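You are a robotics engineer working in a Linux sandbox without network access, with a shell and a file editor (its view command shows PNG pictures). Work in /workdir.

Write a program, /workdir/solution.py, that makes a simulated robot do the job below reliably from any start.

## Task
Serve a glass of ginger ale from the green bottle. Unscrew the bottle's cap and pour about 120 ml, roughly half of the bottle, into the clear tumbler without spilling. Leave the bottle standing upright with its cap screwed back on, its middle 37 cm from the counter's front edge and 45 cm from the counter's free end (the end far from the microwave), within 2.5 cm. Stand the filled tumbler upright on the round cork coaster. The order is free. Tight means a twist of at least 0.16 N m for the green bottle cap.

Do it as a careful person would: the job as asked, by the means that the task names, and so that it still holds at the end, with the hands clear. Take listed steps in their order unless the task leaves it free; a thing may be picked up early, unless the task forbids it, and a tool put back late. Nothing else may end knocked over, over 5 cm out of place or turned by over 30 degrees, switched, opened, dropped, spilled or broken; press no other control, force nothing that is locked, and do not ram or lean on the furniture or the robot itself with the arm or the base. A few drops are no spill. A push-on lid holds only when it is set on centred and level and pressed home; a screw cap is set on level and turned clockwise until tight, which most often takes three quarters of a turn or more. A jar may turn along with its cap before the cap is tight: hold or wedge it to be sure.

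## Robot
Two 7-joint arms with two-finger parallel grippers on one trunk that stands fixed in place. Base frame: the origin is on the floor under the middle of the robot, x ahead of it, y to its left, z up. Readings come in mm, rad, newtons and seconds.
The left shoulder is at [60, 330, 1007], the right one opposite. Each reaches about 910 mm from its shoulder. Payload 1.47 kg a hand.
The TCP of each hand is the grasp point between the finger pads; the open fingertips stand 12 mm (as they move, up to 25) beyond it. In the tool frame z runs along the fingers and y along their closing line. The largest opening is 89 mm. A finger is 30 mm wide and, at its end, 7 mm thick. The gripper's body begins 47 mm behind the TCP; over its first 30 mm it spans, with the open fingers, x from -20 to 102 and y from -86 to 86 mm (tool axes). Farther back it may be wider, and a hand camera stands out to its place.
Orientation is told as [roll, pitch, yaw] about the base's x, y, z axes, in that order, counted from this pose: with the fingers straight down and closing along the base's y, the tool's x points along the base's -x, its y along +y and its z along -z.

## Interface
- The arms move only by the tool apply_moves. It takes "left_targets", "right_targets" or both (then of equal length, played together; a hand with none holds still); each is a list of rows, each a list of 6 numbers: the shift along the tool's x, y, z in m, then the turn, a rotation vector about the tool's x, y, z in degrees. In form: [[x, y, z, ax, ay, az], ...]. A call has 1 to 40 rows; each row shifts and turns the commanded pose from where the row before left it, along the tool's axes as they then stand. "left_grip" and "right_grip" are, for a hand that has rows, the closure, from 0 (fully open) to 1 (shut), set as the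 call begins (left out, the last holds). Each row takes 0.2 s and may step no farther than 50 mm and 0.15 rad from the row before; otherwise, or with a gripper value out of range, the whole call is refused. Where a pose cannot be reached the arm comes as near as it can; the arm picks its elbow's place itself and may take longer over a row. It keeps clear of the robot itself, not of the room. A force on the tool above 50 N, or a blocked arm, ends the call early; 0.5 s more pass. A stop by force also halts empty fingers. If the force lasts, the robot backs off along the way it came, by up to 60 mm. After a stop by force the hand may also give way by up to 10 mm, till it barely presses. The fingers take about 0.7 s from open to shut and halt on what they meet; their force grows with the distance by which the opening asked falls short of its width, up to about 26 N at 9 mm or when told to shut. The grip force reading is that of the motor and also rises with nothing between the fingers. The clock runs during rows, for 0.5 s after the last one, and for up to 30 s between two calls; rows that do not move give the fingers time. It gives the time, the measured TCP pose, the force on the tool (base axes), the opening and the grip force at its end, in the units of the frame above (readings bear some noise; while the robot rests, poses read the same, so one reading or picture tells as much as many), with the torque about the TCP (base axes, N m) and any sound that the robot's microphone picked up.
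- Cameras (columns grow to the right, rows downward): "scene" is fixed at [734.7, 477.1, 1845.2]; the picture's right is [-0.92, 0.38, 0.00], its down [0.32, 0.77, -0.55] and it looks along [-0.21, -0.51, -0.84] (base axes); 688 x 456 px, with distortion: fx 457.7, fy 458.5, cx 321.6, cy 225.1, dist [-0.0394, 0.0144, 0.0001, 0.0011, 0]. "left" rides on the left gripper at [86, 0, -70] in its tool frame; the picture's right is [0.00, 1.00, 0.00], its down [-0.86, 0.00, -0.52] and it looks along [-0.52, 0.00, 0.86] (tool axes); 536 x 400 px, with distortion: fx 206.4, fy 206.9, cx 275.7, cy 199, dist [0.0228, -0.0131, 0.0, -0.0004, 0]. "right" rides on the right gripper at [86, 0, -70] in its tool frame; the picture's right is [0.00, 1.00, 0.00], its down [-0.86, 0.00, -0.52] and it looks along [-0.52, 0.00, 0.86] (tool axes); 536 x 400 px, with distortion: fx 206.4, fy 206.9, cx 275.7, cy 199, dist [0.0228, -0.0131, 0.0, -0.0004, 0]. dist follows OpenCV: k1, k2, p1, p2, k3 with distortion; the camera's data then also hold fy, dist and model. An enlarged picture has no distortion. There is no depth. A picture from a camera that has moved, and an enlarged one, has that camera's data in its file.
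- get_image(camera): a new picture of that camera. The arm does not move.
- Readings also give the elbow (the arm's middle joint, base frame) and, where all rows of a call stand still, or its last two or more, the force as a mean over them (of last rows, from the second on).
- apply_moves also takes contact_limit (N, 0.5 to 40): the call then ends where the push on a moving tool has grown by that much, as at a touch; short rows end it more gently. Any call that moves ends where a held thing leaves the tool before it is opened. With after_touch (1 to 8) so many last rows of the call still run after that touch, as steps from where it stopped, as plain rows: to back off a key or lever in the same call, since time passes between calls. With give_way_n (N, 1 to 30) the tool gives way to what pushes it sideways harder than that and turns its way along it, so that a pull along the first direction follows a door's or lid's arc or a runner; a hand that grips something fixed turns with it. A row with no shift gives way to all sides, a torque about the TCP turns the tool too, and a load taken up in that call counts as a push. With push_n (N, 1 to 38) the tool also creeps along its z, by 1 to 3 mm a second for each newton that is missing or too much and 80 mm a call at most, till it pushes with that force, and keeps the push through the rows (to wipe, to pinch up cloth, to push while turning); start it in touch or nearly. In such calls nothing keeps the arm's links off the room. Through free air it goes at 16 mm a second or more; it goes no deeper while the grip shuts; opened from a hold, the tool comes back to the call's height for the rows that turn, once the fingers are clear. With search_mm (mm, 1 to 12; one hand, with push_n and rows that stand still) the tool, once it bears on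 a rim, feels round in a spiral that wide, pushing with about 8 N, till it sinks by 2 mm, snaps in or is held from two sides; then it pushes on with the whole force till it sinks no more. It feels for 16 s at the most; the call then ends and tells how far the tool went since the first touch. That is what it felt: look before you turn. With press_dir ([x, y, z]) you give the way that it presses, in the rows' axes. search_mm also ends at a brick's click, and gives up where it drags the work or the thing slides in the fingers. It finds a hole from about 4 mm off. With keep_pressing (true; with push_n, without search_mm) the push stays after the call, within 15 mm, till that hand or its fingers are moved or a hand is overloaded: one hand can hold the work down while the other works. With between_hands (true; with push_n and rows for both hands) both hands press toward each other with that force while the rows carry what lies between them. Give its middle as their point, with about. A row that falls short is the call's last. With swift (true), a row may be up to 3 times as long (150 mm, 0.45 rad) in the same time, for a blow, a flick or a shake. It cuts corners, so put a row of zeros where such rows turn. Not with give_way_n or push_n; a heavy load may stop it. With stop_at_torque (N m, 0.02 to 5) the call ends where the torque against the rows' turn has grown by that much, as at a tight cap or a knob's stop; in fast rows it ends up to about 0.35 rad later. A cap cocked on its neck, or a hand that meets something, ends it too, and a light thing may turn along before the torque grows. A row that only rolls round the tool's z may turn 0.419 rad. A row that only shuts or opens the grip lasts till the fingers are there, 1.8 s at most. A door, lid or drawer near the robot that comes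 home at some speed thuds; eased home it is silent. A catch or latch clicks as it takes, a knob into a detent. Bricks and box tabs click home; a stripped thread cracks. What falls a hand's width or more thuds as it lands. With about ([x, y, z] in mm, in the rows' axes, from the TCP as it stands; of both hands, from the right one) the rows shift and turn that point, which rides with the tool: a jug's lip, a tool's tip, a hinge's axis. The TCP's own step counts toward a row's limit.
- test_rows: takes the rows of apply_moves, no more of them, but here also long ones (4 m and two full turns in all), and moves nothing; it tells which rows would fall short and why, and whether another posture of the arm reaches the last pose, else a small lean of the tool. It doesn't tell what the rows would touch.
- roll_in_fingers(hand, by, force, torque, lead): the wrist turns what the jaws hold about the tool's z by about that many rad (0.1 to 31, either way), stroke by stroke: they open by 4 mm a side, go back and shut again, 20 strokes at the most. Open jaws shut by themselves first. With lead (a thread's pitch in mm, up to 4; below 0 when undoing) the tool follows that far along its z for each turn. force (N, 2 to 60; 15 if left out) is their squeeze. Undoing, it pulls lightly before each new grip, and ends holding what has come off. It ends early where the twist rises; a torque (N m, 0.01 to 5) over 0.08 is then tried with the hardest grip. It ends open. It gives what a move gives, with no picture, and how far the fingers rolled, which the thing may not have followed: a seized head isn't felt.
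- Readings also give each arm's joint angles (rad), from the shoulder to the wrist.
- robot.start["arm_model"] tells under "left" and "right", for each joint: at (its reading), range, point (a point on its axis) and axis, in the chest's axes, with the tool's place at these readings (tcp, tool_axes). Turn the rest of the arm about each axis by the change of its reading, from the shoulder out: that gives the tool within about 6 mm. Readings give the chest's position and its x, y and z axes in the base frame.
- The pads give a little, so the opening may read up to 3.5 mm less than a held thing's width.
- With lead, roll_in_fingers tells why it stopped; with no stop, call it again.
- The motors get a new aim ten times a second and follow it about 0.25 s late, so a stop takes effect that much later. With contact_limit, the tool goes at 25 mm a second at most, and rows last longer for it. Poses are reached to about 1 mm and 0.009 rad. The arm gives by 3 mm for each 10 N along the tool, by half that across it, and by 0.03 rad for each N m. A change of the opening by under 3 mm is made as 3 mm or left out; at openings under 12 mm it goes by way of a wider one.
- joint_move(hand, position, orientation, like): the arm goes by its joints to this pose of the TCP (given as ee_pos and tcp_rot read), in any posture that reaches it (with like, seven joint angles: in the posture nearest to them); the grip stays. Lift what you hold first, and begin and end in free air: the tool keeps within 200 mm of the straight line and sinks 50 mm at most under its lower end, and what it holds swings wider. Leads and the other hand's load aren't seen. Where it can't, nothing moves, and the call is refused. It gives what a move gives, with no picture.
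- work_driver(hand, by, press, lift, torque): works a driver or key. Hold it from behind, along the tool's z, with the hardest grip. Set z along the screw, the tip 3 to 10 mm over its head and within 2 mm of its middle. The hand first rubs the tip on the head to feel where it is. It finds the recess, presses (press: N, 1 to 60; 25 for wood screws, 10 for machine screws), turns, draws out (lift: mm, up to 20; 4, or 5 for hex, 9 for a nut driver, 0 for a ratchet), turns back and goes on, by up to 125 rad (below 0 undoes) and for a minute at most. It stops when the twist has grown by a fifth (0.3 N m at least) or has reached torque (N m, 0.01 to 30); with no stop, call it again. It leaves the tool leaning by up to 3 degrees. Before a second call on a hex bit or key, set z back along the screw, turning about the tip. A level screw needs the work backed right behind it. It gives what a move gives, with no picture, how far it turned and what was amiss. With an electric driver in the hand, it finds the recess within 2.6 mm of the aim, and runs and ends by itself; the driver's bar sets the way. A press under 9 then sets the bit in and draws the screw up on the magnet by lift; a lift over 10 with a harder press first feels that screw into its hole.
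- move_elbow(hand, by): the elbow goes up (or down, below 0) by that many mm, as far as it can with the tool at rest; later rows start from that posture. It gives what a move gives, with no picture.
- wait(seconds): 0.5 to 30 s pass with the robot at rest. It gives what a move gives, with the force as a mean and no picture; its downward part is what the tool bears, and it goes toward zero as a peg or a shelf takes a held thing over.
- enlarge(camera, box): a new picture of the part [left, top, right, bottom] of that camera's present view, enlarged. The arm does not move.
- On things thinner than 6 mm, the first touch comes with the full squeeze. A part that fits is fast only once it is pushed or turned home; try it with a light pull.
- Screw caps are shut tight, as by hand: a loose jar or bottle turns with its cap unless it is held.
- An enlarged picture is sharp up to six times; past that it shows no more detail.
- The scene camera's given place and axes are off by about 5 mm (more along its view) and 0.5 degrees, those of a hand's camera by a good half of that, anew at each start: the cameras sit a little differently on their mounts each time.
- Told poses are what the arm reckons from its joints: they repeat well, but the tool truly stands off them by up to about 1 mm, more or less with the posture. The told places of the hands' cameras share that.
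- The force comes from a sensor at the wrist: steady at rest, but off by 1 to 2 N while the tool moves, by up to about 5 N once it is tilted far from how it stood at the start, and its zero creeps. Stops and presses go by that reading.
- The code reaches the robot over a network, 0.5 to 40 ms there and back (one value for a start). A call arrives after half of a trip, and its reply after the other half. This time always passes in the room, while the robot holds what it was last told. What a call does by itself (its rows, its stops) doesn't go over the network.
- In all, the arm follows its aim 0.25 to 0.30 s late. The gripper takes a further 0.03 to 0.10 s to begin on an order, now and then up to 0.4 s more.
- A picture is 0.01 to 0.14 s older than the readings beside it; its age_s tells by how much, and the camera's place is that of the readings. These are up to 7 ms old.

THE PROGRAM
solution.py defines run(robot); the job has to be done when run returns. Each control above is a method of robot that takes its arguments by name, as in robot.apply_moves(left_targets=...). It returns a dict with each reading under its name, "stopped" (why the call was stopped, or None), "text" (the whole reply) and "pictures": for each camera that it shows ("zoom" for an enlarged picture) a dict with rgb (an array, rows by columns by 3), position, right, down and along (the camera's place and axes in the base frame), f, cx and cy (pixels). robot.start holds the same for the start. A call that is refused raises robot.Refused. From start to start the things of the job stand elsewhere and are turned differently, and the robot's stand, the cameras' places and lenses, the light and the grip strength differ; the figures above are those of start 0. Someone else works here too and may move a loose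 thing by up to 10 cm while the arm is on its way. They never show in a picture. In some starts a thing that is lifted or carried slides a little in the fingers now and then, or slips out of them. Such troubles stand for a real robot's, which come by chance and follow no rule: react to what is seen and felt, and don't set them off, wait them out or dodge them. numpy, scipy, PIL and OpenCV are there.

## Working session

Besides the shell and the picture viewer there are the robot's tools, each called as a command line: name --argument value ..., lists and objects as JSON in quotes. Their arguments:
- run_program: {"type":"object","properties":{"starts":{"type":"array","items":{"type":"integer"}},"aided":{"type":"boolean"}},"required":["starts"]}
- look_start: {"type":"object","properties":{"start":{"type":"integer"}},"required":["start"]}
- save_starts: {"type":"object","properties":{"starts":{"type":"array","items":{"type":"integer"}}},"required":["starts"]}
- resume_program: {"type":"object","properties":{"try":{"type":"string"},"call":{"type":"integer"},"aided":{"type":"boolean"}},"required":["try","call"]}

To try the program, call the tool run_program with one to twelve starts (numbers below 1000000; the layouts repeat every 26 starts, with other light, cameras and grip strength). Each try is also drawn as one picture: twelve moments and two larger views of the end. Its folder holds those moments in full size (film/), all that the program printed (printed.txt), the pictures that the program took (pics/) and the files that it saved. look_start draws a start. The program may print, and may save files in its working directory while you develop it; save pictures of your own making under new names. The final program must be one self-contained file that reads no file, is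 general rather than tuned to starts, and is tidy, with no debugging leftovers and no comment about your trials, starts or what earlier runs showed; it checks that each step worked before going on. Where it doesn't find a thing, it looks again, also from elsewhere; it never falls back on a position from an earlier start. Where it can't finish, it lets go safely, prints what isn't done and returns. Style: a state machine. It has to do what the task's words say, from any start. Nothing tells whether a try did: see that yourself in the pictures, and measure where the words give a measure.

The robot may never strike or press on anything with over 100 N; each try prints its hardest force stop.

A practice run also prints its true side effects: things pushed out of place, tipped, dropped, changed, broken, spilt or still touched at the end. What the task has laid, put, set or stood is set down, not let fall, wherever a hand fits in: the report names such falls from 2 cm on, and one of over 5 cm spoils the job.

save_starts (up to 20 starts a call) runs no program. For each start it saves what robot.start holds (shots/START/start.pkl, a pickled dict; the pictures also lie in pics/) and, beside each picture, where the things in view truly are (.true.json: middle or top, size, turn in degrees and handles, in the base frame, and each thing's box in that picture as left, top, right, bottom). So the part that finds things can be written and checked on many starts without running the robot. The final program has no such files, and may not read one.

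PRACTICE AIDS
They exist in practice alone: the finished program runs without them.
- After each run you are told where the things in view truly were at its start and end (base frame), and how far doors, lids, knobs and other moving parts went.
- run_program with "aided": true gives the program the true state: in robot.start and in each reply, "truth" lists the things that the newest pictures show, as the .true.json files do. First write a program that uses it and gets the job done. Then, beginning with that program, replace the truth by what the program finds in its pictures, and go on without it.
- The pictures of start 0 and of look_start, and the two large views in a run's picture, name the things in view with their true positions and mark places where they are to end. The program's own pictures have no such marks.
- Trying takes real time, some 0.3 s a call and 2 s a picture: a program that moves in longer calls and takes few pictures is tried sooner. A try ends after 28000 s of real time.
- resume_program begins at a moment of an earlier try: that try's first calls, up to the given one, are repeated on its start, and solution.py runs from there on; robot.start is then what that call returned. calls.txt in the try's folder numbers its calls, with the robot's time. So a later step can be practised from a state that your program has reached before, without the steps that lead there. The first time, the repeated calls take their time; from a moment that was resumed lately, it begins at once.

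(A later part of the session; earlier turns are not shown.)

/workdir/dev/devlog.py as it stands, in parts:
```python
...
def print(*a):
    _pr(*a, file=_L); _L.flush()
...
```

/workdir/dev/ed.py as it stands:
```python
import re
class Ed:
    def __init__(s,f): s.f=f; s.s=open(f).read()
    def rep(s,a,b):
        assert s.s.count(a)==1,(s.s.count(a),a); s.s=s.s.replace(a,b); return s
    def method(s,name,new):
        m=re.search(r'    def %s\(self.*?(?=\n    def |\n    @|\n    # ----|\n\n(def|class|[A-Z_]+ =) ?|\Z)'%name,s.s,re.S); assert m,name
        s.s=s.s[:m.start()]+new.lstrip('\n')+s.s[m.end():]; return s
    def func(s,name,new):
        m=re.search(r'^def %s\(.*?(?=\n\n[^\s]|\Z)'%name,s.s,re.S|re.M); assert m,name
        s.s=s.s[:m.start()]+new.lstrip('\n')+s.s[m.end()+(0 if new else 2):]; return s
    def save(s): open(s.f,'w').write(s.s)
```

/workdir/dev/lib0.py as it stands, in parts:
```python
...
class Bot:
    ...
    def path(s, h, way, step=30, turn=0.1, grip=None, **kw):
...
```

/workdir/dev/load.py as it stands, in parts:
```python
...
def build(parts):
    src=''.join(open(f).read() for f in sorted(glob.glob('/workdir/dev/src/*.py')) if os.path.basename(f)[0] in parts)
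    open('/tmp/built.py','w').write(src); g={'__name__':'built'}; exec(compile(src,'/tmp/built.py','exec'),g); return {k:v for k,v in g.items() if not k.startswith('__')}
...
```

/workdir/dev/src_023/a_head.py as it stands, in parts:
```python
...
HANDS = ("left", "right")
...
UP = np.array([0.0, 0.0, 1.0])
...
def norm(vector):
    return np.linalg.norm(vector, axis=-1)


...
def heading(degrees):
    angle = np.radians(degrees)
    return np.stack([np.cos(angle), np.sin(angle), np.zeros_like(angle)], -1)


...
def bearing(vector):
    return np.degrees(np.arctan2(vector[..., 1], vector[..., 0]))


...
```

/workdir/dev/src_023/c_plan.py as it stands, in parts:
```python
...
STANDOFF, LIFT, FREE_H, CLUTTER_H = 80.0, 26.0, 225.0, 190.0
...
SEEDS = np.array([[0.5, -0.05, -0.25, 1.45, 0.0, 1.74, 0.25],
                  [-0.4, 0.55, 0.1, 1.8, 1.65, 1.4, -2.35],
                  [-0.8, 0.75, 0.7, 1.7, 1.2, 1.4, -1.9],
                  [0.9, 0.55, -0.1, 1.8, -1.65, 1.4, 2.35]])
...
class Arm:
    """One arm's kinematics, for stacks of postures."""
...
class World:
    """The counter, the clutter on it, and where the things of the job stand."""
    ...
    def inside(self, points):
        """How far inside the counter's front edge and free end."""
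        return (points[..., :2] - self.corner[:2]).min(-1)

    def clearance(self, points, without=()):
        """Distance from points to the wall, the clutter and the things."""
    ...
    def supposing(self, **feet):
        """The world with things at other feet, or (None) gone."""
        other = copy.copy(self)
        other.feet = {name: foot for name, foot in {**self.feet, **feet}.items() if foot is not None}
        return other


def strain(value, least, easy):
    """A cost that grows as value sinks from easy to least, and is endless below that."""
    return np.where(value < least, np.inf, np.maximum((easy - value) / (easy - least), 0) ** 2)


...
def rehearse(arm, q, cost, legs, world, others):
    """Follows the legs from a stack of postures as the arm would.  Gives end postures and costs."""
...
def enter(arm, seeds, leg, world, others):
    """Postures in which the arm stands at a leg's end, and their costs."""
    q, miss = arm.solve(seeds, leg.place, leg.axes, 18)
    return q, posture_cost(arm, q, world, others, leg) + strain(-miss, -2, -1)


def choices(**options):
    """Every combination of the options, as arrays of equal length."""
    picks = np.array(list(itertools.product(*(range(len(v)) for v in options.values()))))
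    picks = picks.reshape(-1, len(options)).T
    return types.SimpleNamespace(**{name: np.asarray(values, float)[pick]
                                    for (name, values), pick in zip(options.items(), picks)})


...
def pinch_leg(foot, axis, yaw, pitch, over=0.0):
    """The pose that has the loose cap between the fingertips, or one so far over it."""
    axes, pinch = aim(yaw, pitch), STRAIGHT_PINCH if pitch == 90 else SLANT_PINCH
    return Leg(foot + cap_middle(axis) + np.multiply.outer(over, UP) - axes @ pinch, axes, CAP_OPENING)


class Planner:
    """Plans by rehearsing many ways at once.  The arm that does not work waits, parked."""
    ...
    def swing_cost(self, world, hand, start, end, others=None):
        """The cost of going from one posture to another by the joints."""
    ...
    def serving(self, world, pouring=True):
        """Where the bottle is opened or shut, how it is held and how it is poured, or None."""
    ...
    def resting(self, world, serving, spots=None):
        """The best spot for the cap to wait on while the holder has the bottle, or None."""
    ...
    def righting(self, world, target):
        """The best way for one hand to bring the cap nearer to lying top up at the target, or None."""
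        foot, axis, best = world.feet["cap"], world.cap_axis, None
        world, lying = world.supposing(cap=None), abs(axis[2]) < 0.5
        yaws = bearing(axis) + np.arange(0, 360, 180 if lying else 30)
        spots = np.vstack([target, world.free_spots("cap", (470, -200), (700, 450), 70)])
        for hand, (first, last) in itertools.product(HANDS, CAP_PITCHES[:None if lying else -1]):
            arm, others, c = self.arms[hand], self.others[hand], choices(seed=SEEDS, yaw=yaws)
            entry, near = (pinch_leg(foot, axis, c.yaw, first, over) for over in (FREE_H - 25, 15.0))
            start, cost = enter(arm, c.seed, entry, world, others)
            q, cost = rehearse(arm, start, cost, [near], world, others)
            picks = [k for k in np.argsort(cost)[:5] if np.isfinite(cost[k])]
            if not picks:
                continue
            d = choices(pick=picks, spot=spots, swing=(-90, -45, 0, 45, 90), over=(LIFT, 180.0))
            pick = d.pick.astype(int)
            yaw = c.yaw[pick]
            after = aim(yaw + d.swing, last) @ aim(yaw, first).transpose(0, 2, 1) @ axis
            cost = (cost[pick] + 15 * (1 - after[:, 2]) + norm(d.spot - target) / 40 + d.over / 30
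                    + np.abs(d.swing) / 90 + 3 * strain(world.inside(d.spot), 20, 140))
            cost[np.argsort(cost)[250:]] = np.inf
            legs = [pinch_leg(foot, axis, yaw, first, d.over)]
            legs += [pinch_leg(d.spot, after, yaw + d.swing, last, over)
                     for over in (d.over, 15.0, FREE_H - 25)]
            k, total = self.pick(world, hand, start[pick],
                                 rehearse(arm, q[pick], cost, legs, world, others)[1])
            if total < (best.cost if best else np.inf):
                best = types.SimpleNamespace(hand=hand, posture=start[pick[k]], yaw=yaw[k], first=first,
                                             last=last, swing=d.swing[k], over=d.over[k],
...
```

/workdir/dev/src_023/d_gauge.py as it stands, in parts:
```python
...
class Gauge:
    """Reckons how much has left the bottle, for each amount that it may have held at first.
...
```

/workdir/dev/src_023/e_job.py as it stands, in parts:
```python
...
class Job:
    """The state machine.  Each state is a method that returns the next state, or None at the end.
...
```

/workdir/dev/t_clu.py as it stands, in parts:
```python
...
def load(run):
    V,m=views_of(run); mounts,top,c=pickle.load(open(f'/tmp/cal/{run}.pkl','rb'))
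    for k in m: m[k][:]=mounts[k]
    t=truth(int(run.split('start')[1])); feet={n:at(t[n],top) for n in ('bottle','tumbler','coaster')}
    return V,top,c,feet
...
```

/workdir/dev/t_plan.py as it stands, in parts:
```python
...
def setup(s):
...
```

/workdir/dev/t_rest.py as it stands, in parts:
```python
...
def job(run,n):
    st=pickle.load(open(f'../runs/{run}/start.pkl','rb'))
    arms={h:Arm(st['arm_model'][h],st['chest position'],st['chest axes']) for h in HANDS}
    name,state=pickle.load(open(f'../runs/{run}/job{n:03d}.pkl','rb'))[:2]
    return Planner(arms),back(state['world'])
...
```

```bash
cd /workdir/dev; cat t_rest.py | head -30; cat > t_right.py <<'E'
from t_rest import *
P,w=job('023_start69',int(sorted(glob.glob('../runs/023_start69/job*'))[-3][-7:-4])); print(w.feet,w.cap_axis)
def direct(w,hand,first,last,foot,axis,out=False):
    world=w.supposing(cap=None); arm,others=P.arms[hand],P.others[hand]
    c=choices(seed=SEEDS,yaw=[bearing(axis)+(180 if first==30 else 0)])
    entry, near = (pinch_leg(foot, axis, c.yaw, first, over) for over in (FREE_H - 25, 15.0))
    start, cost = enter(arm, c.seed, entry, world, others)
    q, cost = rehearse(arm, start, cost, [near], world, others)
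    cost=cost+[P.swing_cost(world,hand,P.parked[hand],s) for s in start]
    return cost.min()
w0=w.supposing(bottle=None,tumbler=None)
for hand in ('left',):
  for first in (30,120):
    print(hand,first)
    for x in (450,540,630,720):
        print(x,' | '.join(''.join('%x'%min(c,15) if np.isfinite(c) else '.' for b in range(-180,180,20) for c in [direct(w0,hand,first,0,np.array([x,y,925.4]),heading(float(b+(180 if first==30 else 0))))] for c in [int(c) if np.isfinite(c) else c]) for y in (-100,50,200,350)))
E
time python3 t_right.py
```

```text
from load import *
G=build('abcd'); globals().update(G)
def back(p):
    k,v=p
    if k=='W': w=World.__new__(World); vars(w).update(v); return w
    return v
def job(run,n):
    st=pickle.load(open(f'../runs/{run}/start.pkl','rb'))
    arms={h:Arm(st['arm_model'][h],st['chest position'],st['chest axes']) for h in HANDS}
    name,state=pickle.load(open(f'../runs/{run}/job{n:03d}.pkl','rb'))[:2]
    return Planner(arms),back(state['world'])
if __name__=='__main__':
  for run,n in (('020_start40',73),('020_start47',63)):
    P,w=job(run,n); sv=P.serving(w); print(w.feet,w.corner,sv.station,sv.first,sv.yaw,sv.cost)
    foot=sv.station; spots=w.supposing(bottle=foot,cap=None).free_spots("cap", foot[:2] - 285, foot[:2] + 300, 30)
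    away = spots - foot
    way = foot + np.linspace(0.2, 1, 12)[:, None, None] * away
    a=np.isfinite(strain(w.inside(spots), 20, 140)); b=np.isfinite(strain(norm(way - w.feet["tumbler"]).min(0), 60, 110)); c=np.isfinite(strain(unit(away + 1e-6) @ heading(sv.first), -0.4, 0.2))
    print(len(spots),a.sum(),b.sum(),c.sum(),(a&b&c).sum())
    ok={}
    for s in spots[a&b&c]:
        r=P.resting(w,sv,s[None]); ok[tuple(((s-foot)[:2]+285).round()//30)]='%3d'%r.cost if r else '  .'
    for s in spots[~(a&b&c)]: ok[tuple(((s-foot)[:2]+285).round()//30)]='  -'
    for i in range(20): print(int(foot[0]-285+30*i),''.join(ok.get((i,j),'   ') for j in range(20)))
{'bottle': array([463.08,  61.87, 925.43]), 'coaster': array([620.62,  39.89, 925.43]), 'tumbler': array([621.34,  36.34, 931.43]), 'cap': array([538.06, 195.05, 925.43])} [1. 0. 0.]
left 30
450 ..6000000002...... | ..000000000007.... | ..00000...10000... | ..500002...400003.
540 ...50000000....... | ...0000000001..... | ...10000000000.... | ....00000100000...
630 ....5000001....... | ....00000000...... | ....200000000..... | .....000000000....
720 ......0001........ | .....1000006...... | .....40000005..... | ......0000000.....
left 120
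450 006.........0000.0 | 00002.....6000006. | 700000036410000008 | .30000001210000001
540 04...........200.0 | 0003........200058 | 300005......10000. | .000003.....500000
630 6..............2.1 | 004...........0016 | 2000.........6000. | .0000.........1000
720 .................. | 2..............618 | 104............303 | .005...........700
real	0m40.940s
user	0m38.726s
sys	0m0.574s
```

```bash
cd /workdir/dev; cat > /tmp/e.py <<'E'
import sys; sys.path.insert(0,'/workdir/dev')
from ed import Ed
e=Ed('src/c_plan.py')
e.rep('''        """The best way for one hand to bring the cap nearer to lying top up at the target, or None."""
''','''        """The best way for one hand to bring the cap nearer to lying top up at the target, or None.

        A cap on its side can be stood up where it lies in the open with its top to the shoulder.
        """
''')
e.rep('''swing=(-90, -45, 0, 45, 90), over=(LIFT, 180.0))''','''swing=np.arange(-135, 136, 45), over=(LIFT, 180.0))''')
e.rep('''            cost = (cost[pick] + 15 * (1 - after[:, 2]) + norm(d.spot - target) / 40 + d.over / 30
                    + np.abs(d.swing) / 90 + 3 * strain(world.inside(d.spot), 20, 140))
''','''            in_way = 2 * strain(world.clearance(d.spot + 130 * after * (1, 1, 0)), -1, 120)
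            cost = (cost[pick] + norm(d.spot - target) / 40 + d.over / 30 + np.abs(d.swing) / 90
                    + 3 * strain(world.inside(d.spot), 20, 140) + (30 + 4 * in_way) * (1 - after[:, 2])
                    + 10 * (after * heading(bearing(d.spot - arm.shoulder))).sum(1))
            cost[(norm(d.spot - foot) < 40) & (after @ axis > 0.9)] = np.inf
''')
e.save()
E
python3 /tmp/e.py; cat > t_right2.py <<'E'
from t_plan import *
G=build('abcde'); globals().update(G)
def trial(s,rng):
    st=pickle.load(open(f'../shots/{s}/start.pkl','rb'))
    arms={h:Arm(st['arm_model'][h],st['chest position'],st['chest axes']) for h in HANDS}
    w0=setup(s)[1]; w=World.__new__(World); vars(w).update(vars(w0))
    j=Job.__new__(Job); j.__dict__.update(planner=Planner(arms),gauge=Gauge(),world=w,held={},cap='on',cap_tight=True,served=False,site=None,errand=None,serving=None,resting=None,setbacks=0)
    state=j.decide
    while state!=j.hold:
        if state==j.transfer: w.feet[j.errand[0]]=j.errand[1]; state=j.decide
        else: state=state()
    base=dict(w.feet); rest=j.resting; station=j.serving.station
    for rep in range(3):
        w.feet=dict(base); j.served=rep>0; j.cap_tight=False; j.cap='down'
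        while True:
            f=station+rng.random()*(rest.spot-station)+rng.uniform(0,170)*heading(rng.uniform(0,360.))
            if w.clearance(f,('cap',))>16 and w.inside(f)>16: break
        if norm(f-w.feet['coaster'])<45: f[2]+=6
        w.feet['cap']=f; w.cap_axis=[UP,-UP,heading(rng.uniform(0,360.)),heading(rng.uniform(0,360.))][rng.integers(4)]
        out=[str((f[:2]-station[:2]).round()),str(w.cap_axis.round(1)),'cl%.0f'%w.clearance(f,('cap',))]; state=j.decide; n=0; t=time.time()
        while state!=j.hold:
            if state==j.transfer: w.feet[j.errand[0]]=j.errand[1]; out.append('T'+j.errand[0][0]); state=j.decide
            elif state==j.right_cap:
                way=j.planner.righting(w,j.resting.spot); n+=1
                if not way or n>7: out.append('!!!! '+('loop' if way else 'lost')); break
                w.feet['cap']=way.spot+np.r_[rng.normal(0,2,2),0]; a=way.after; w.cap_axis=a.round() if abs(a[2])>.5 else heading(bearing(a)+rng.normal(0,3)); out.append('%s%d/%d,%d>%.0f c%.0f'%(way.hand[0],way.first,way.last,way.swing,a[2],way.cost)); state=j.decide
            else:
                try: state=state()
                except Trouble as e: out.append('!!!! %s'%e); break
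        print(s,*out,'%.0fs'%(time.time()-t),flush=True)
rng=np.random.default_rng(int(sys.argv[1]))
for s in range(int(sys.argv[1])%2,26,2): trial(s,rng)
E
(timeout 570 python3 t_right2.py 0 > /tmp/r0.txt 2>&1 & timeout 570 python3 t_right2.py 1 > /tmp/r1.txt 2>&1; wait); cat /tmp/r0.txt /tmp/r1.txt
```

```text
0 [111.  79.] [1.  0.1 0. ] cl109 l90/90,135>0 c24 l30/120,-45>1 c2 31s
0 [143.  31.] [0.5 0.9 0. ] cl119 l120/30,-90>1 c7 16s
0 [102.  44.] [0.7 0.7 0. ] cl84 l120/30,-90>1 c8 12s
2 [-51.  11.] [-0.6 -0.8  0. ] cl25 !!!! lost 10s
2 [-45.  91.] [ 0.8 -0.6  0. ] cl75 l90/90,-135>0 c36 l120/30,90>1 c3 23s
2 [-14. 120.] [-0. -0. -1.] cl94 l30/120,90>-0 c26 l90/90,0>0 c23 l120/30,90>1 c3 32s
4 [ 58. 149.] [ 0.9 -0.4  0. ] cl133 l90/90,-135>0 c25 l30/120,90>1 c3 29s
4 [-82. 174.] [0. 0. 1.] cl166 1s
4 [-75. 140.] [-0.2 -1.   0. ] cl132 l120/30,90>1 c7 12s
6 [178. 168.] [ 1.  -0.1  0. ] cl83 !!!! lost 9s
6 [ 39. 154.] [0. 0. 1.] cl84 1s
6 [124. -25.] [-0. -0. -1.] cl45 !!!! lost 7s
8 [186. 100.] [-0.1 -1.   0. ] cl184 !!!! lost 8s
8 [54. 94.] [0. 0. 1.] cl82 2s
8 [136.  67.] [-0.9  0.4  0. ] cl124 l30/120,-90>1 c6 9s
10 [ 19. 196.] [-0.2  1.   0. ] cl100 l30/120,-45>1 c2 16s
10 [-35. 250.] [ 0.4 -0.9  0. ] cl176 l120/30,0>1 c6 12s
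10 [50. 25.] [0.6 0.8 0. ] cl29 !!!! lost 6s
12 [ 17. 171.] [0. 0. 1.] cl94 4s
12 [-2. 60.] [0. 0. 1.] cl33 l30/30,0>1 c8 11s
12 [  6. 176.] [-0. -0. -1.] cl105 l30/120,90>-0 c25 l90/90,0>0 c22 l90/90,0>0 c22 l120/30,90>1 c5 53s
14 [ 98. 178.] [-0. -1.  0.] cl17 !!!! lost 11s
14 [ 14. 252.] [-0.2 -1.   0. ] cl90 l90/90,-90>0 c24 l120/30,-135>1 c18 23s
14 [ 82. 254.] [0. 0. 1.] cl84 1s
1 [138. 227.] [-0.4  0.9  0. ] cl128 l120/30,-90>1 c2 20s
1 [ 41. 102.] [-0. -0. -1.] cl49 l30/120,0>-0 c28 l120/30,-135>1 c2 27s
1 [-47. 156.] [-0. -0. -1.] cl136 l30/120,90>-0 c28 l120/30,-135>1 c11 25s
3 [ 62. 123.] [0.9 0.4 0. ] cl110 l90/90,135>0 c26 l30/120,135>1 c3 38s
3 [ 40. -18.] [0. 0. 1.] cl17 !!!! lost 7s
3 [70. 75.] [0.4 0.9 0. ] cl76 l30/120,-45>1 c6 12s
5 [-52. 277.] [-0. -0. -1.] cl157 l30/120,-45>-0 c25 l90/90,0>0 c23 l120/30,45>1 c5 45s
5 [-101.  163.] [1.  0.2 0. ] cl131 l120/30,45>1 c9 11s
5 [-37. 311.] [0.2 1.  0. ] cl179 l120/30,-135>1 c4 11s
7 [-4. 80.] [0.4 0.9 0. ] cl23 !!!! lost 9s
7 [53. 54.] [-0. -0. -1.] cl49 !!!! lost 5s
7 [-19. -50.] [-0.9  0.4  0. ] cl26 !!!! lost 5s
9 [-53. -65.] [0. 0. 1.] cl57 l30/120,90>0 c32 l30/120,-90>1 c3 26s
9 [-68. 138.] [-0. -0. -1.] cl92 l30/120,0>-0 c25 l120/30,45>1 c3 25s
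9 [-27.  40.] [ 0.9 -0.5  0. ] cl21 r120/30,-135>-1 c72 l30/120,135>-0 c26 l120/30,90>1 c6 33s
11 [ 98. 150.] [-0.1 -1.   0. ] cl75 l90/90,-90>0 c27 l120/30,-135>1 c7 39s
11 [58. 27.] [0.3 1.  0. ] cl31 !!!! lost 8s
11 [-85. 134.] [-1. -0.  0.] cl131 l120/30,135>1 c16 11s
```

```bash
cd /workdir/dev; ls; wc -l src/*.py; cat mk.sh; cat src/a_head.py
```

```text
devlog.py
e1.py
e2.py
e3.py
e4.py
ed.py
ev.py
fitik.py
hand.py
lg.sh
lib0.py
load.py
mk.sh
mkres.py
prof.py
sheet.py
src
src_015
src_019
src_021
src_023
src_old
t_58.py
t_58b.py
t_amt.py
t_ba.py
t_ball.py
t_bot.py
t_cal.py
t_cap.py
t_close.py
t_clu.py
t_clu0.py
t_clu2.py
t_cor.py
t_cor2.py
t_dry.py
t_fill.py
t_flow.py
t_flow2.py
t_gauge.py
t_hand.py
t_hand2.py
t_l10.py
t_lev.py
t_lev2.py
t_lev3.py
t_lev4.py
t_lev5.py
t_links.py
t_lv.py
t_neck.py
t_plan.py
t_r.py
t_rest.py
t_right.py
t_right2.py
t_rim.py
t_sc.py
t_sc2.py
t_sc3.py
t_sil.py
t_tum.py
t_tum2.py
t_vis.py
t_wear.py
vs.py
ws.py
x1.py
x2.py
x3.py
x4.py
   114 src/a_head.py
   514 src/b_vision.py
   500 src/c_plan.py
   155 src/d_body.py
    79 src/d_gauge.py
   755 src/e_job.py
  2117 total
#!/bin/bash
cat "$@" > /workdir/solution.py; python3 -m py_compile /workdir/solution.py && echo ok
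"""Serve a glass of ginger ale: a state machine for a robot with two arms.

The tumbler is stood on the coaster.  One hand holds the bottle from the side while the other
takes the cap off and lays it by.  The pour is weighed at the wrist, the cap is screwed back on,
and the bottle is left at its place.  Lengths are in mm, in the robot's base frame.
"""
import collections
import copy
import functools
import itertools
import time
import types
import warnings

import cv2
import numpy as np
from scipy import ndimage
from scipy.optimize import least_squares
from scipy.spatial.transform import Rotation

# What the task asks for.
PORTION_ML = 120.0
PLACE_FROM_FRONT, PLACE_FROM_END = 370.0, 450.0
TIGHT_NM = 0.16

# The things.  Heights count from a thing's foot, outlines are (height, radius).
COUNTER_HEIGHT, COUNTER_DEPTH = 925.0, 680.0
BOTTLE_BODY = np.array([(0, 23), (6, 27), (87, 27), (100, 26), (110, 23), (120, 17.3), (130, 12)])
BOTTLE_NECK = np.array([(130, 12.3), (149, 12.3)])
BOTTLE_CAP = np.array([(133, 14.5), (137.3, 15), (151, 15), (152, 14)])
BOTTLE_R, MOUTH_H, MOUTH_R, LABEL_TOP = 27.0, 149.0, 12.3, 91.0
RING_LOW, RING_TOP, RING_R = 133.0, 137.0, 14.5
CAP_R, CAP_H, CAP_TOP, THREAD_PITCH = 15.0, 15.0, 152.3, 3.0
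TUMBLER_R, TUMBLER_H, RIM_R = 40.0, 92.0, 38.3
COASTER_R, COASTER_H = 50.0, 6.0

HANDS = ("left", "right")
OTHER = {"left": "right", "right": "left"}
SIDE = {"left": 1.0, "right": -1.0}
OPENING = 88.8
UP = np.array([0.0, 0.0, 1.0])
FINGERS_DOWN = np.diag([-1.0, 1.0, -1.0])


class Trouble(Exception):
    """A step has not worked."""


# ---------------------------------------------------------------------------- geometry

def turn(vector):
    """Rotation matrix of a rotation vector (or of a stack of them)."""
    return Rotation.from_rotvec(np.asarray(vector, float)).as_matrix()


def turn_of(matrix):
    """Rotation vector of a rotation matrix (or of a stack of them)."""
    return Rotation.from_matrix(matrix).as_rotvec()


def norm(vector):
    return np.linalg.norm(vector, axis=-1)


def unit(vector):
    return vector / norm(vector)[..., None]


def heading(degrees):
    angle = np.radians(degrees)
    return np.stack([np.cos(angle), np.sin(angle), np.zeros_like(angle)], -1)


def at(xy, z):
    return np.array([xy[0], xy[1], z], float)


def bearing(vector):
    return np.degrees(np.arctan2(vector[..., 1], vector[..., 0]))


def aim(yaw, pitch):
    """Tool axes with the fingers along yaw, pitch degrees under level, and the camera on top."""
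    ahead, pitch = heading(yaw), np.radians(pitch)[..., None]
    z = ahead * np.cos(pitch) - UP * np.sin(pitch)
    x = ahead * np.sin(pitch) + UP * np.cos(pitch)
    return np.stack([x, np.cross(z, x), z], -1)


def circle(radius, count=48):
    return radius * heading(np.arange(count) * 360.0 / count)


def box_points(low, high, spacing):
    """A lattice of points that fills a box."""
    ticks = [np.linspace(a, b, int(abs(b - a) // spacing) + 2) for a, b in zip(low, high)]
    return np.array(list(itertools.product(*ticks)))


def fingertip(width):
    """How far the fingertips stand beyond the TCP at this opening."""
    return np.sqrt(55.0 ** 2 - (35.5 - (OPENING - width) / 2) ** 2) - 30.0


def hand_boxes(width):
    """Boxes in tool axes that hold the gripper at this opening; the last one is its camera."""
    half, tip = width / 2, fingertip(width)
    boxes = [((-22, -52, -90), (22, 52, -47)), ((-34, -52, -150), (34, 52, -90)),
             ((-55, -22, -122), (-30, 22, -83))]
    for s in (-1, 1):
        boxes += [((-16, s * half, tip - 42), (16, s * (half + 13), tip)),
                  ((-16, s * half, tip - 58), (16, s * (half + 26), tip - 42)),
                  ((-16, s * half, tip - 85), (16, s * (half + 42), tip - 58))]
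    return boxes + [((72, -17, -100), (106, 17, -62))]
```

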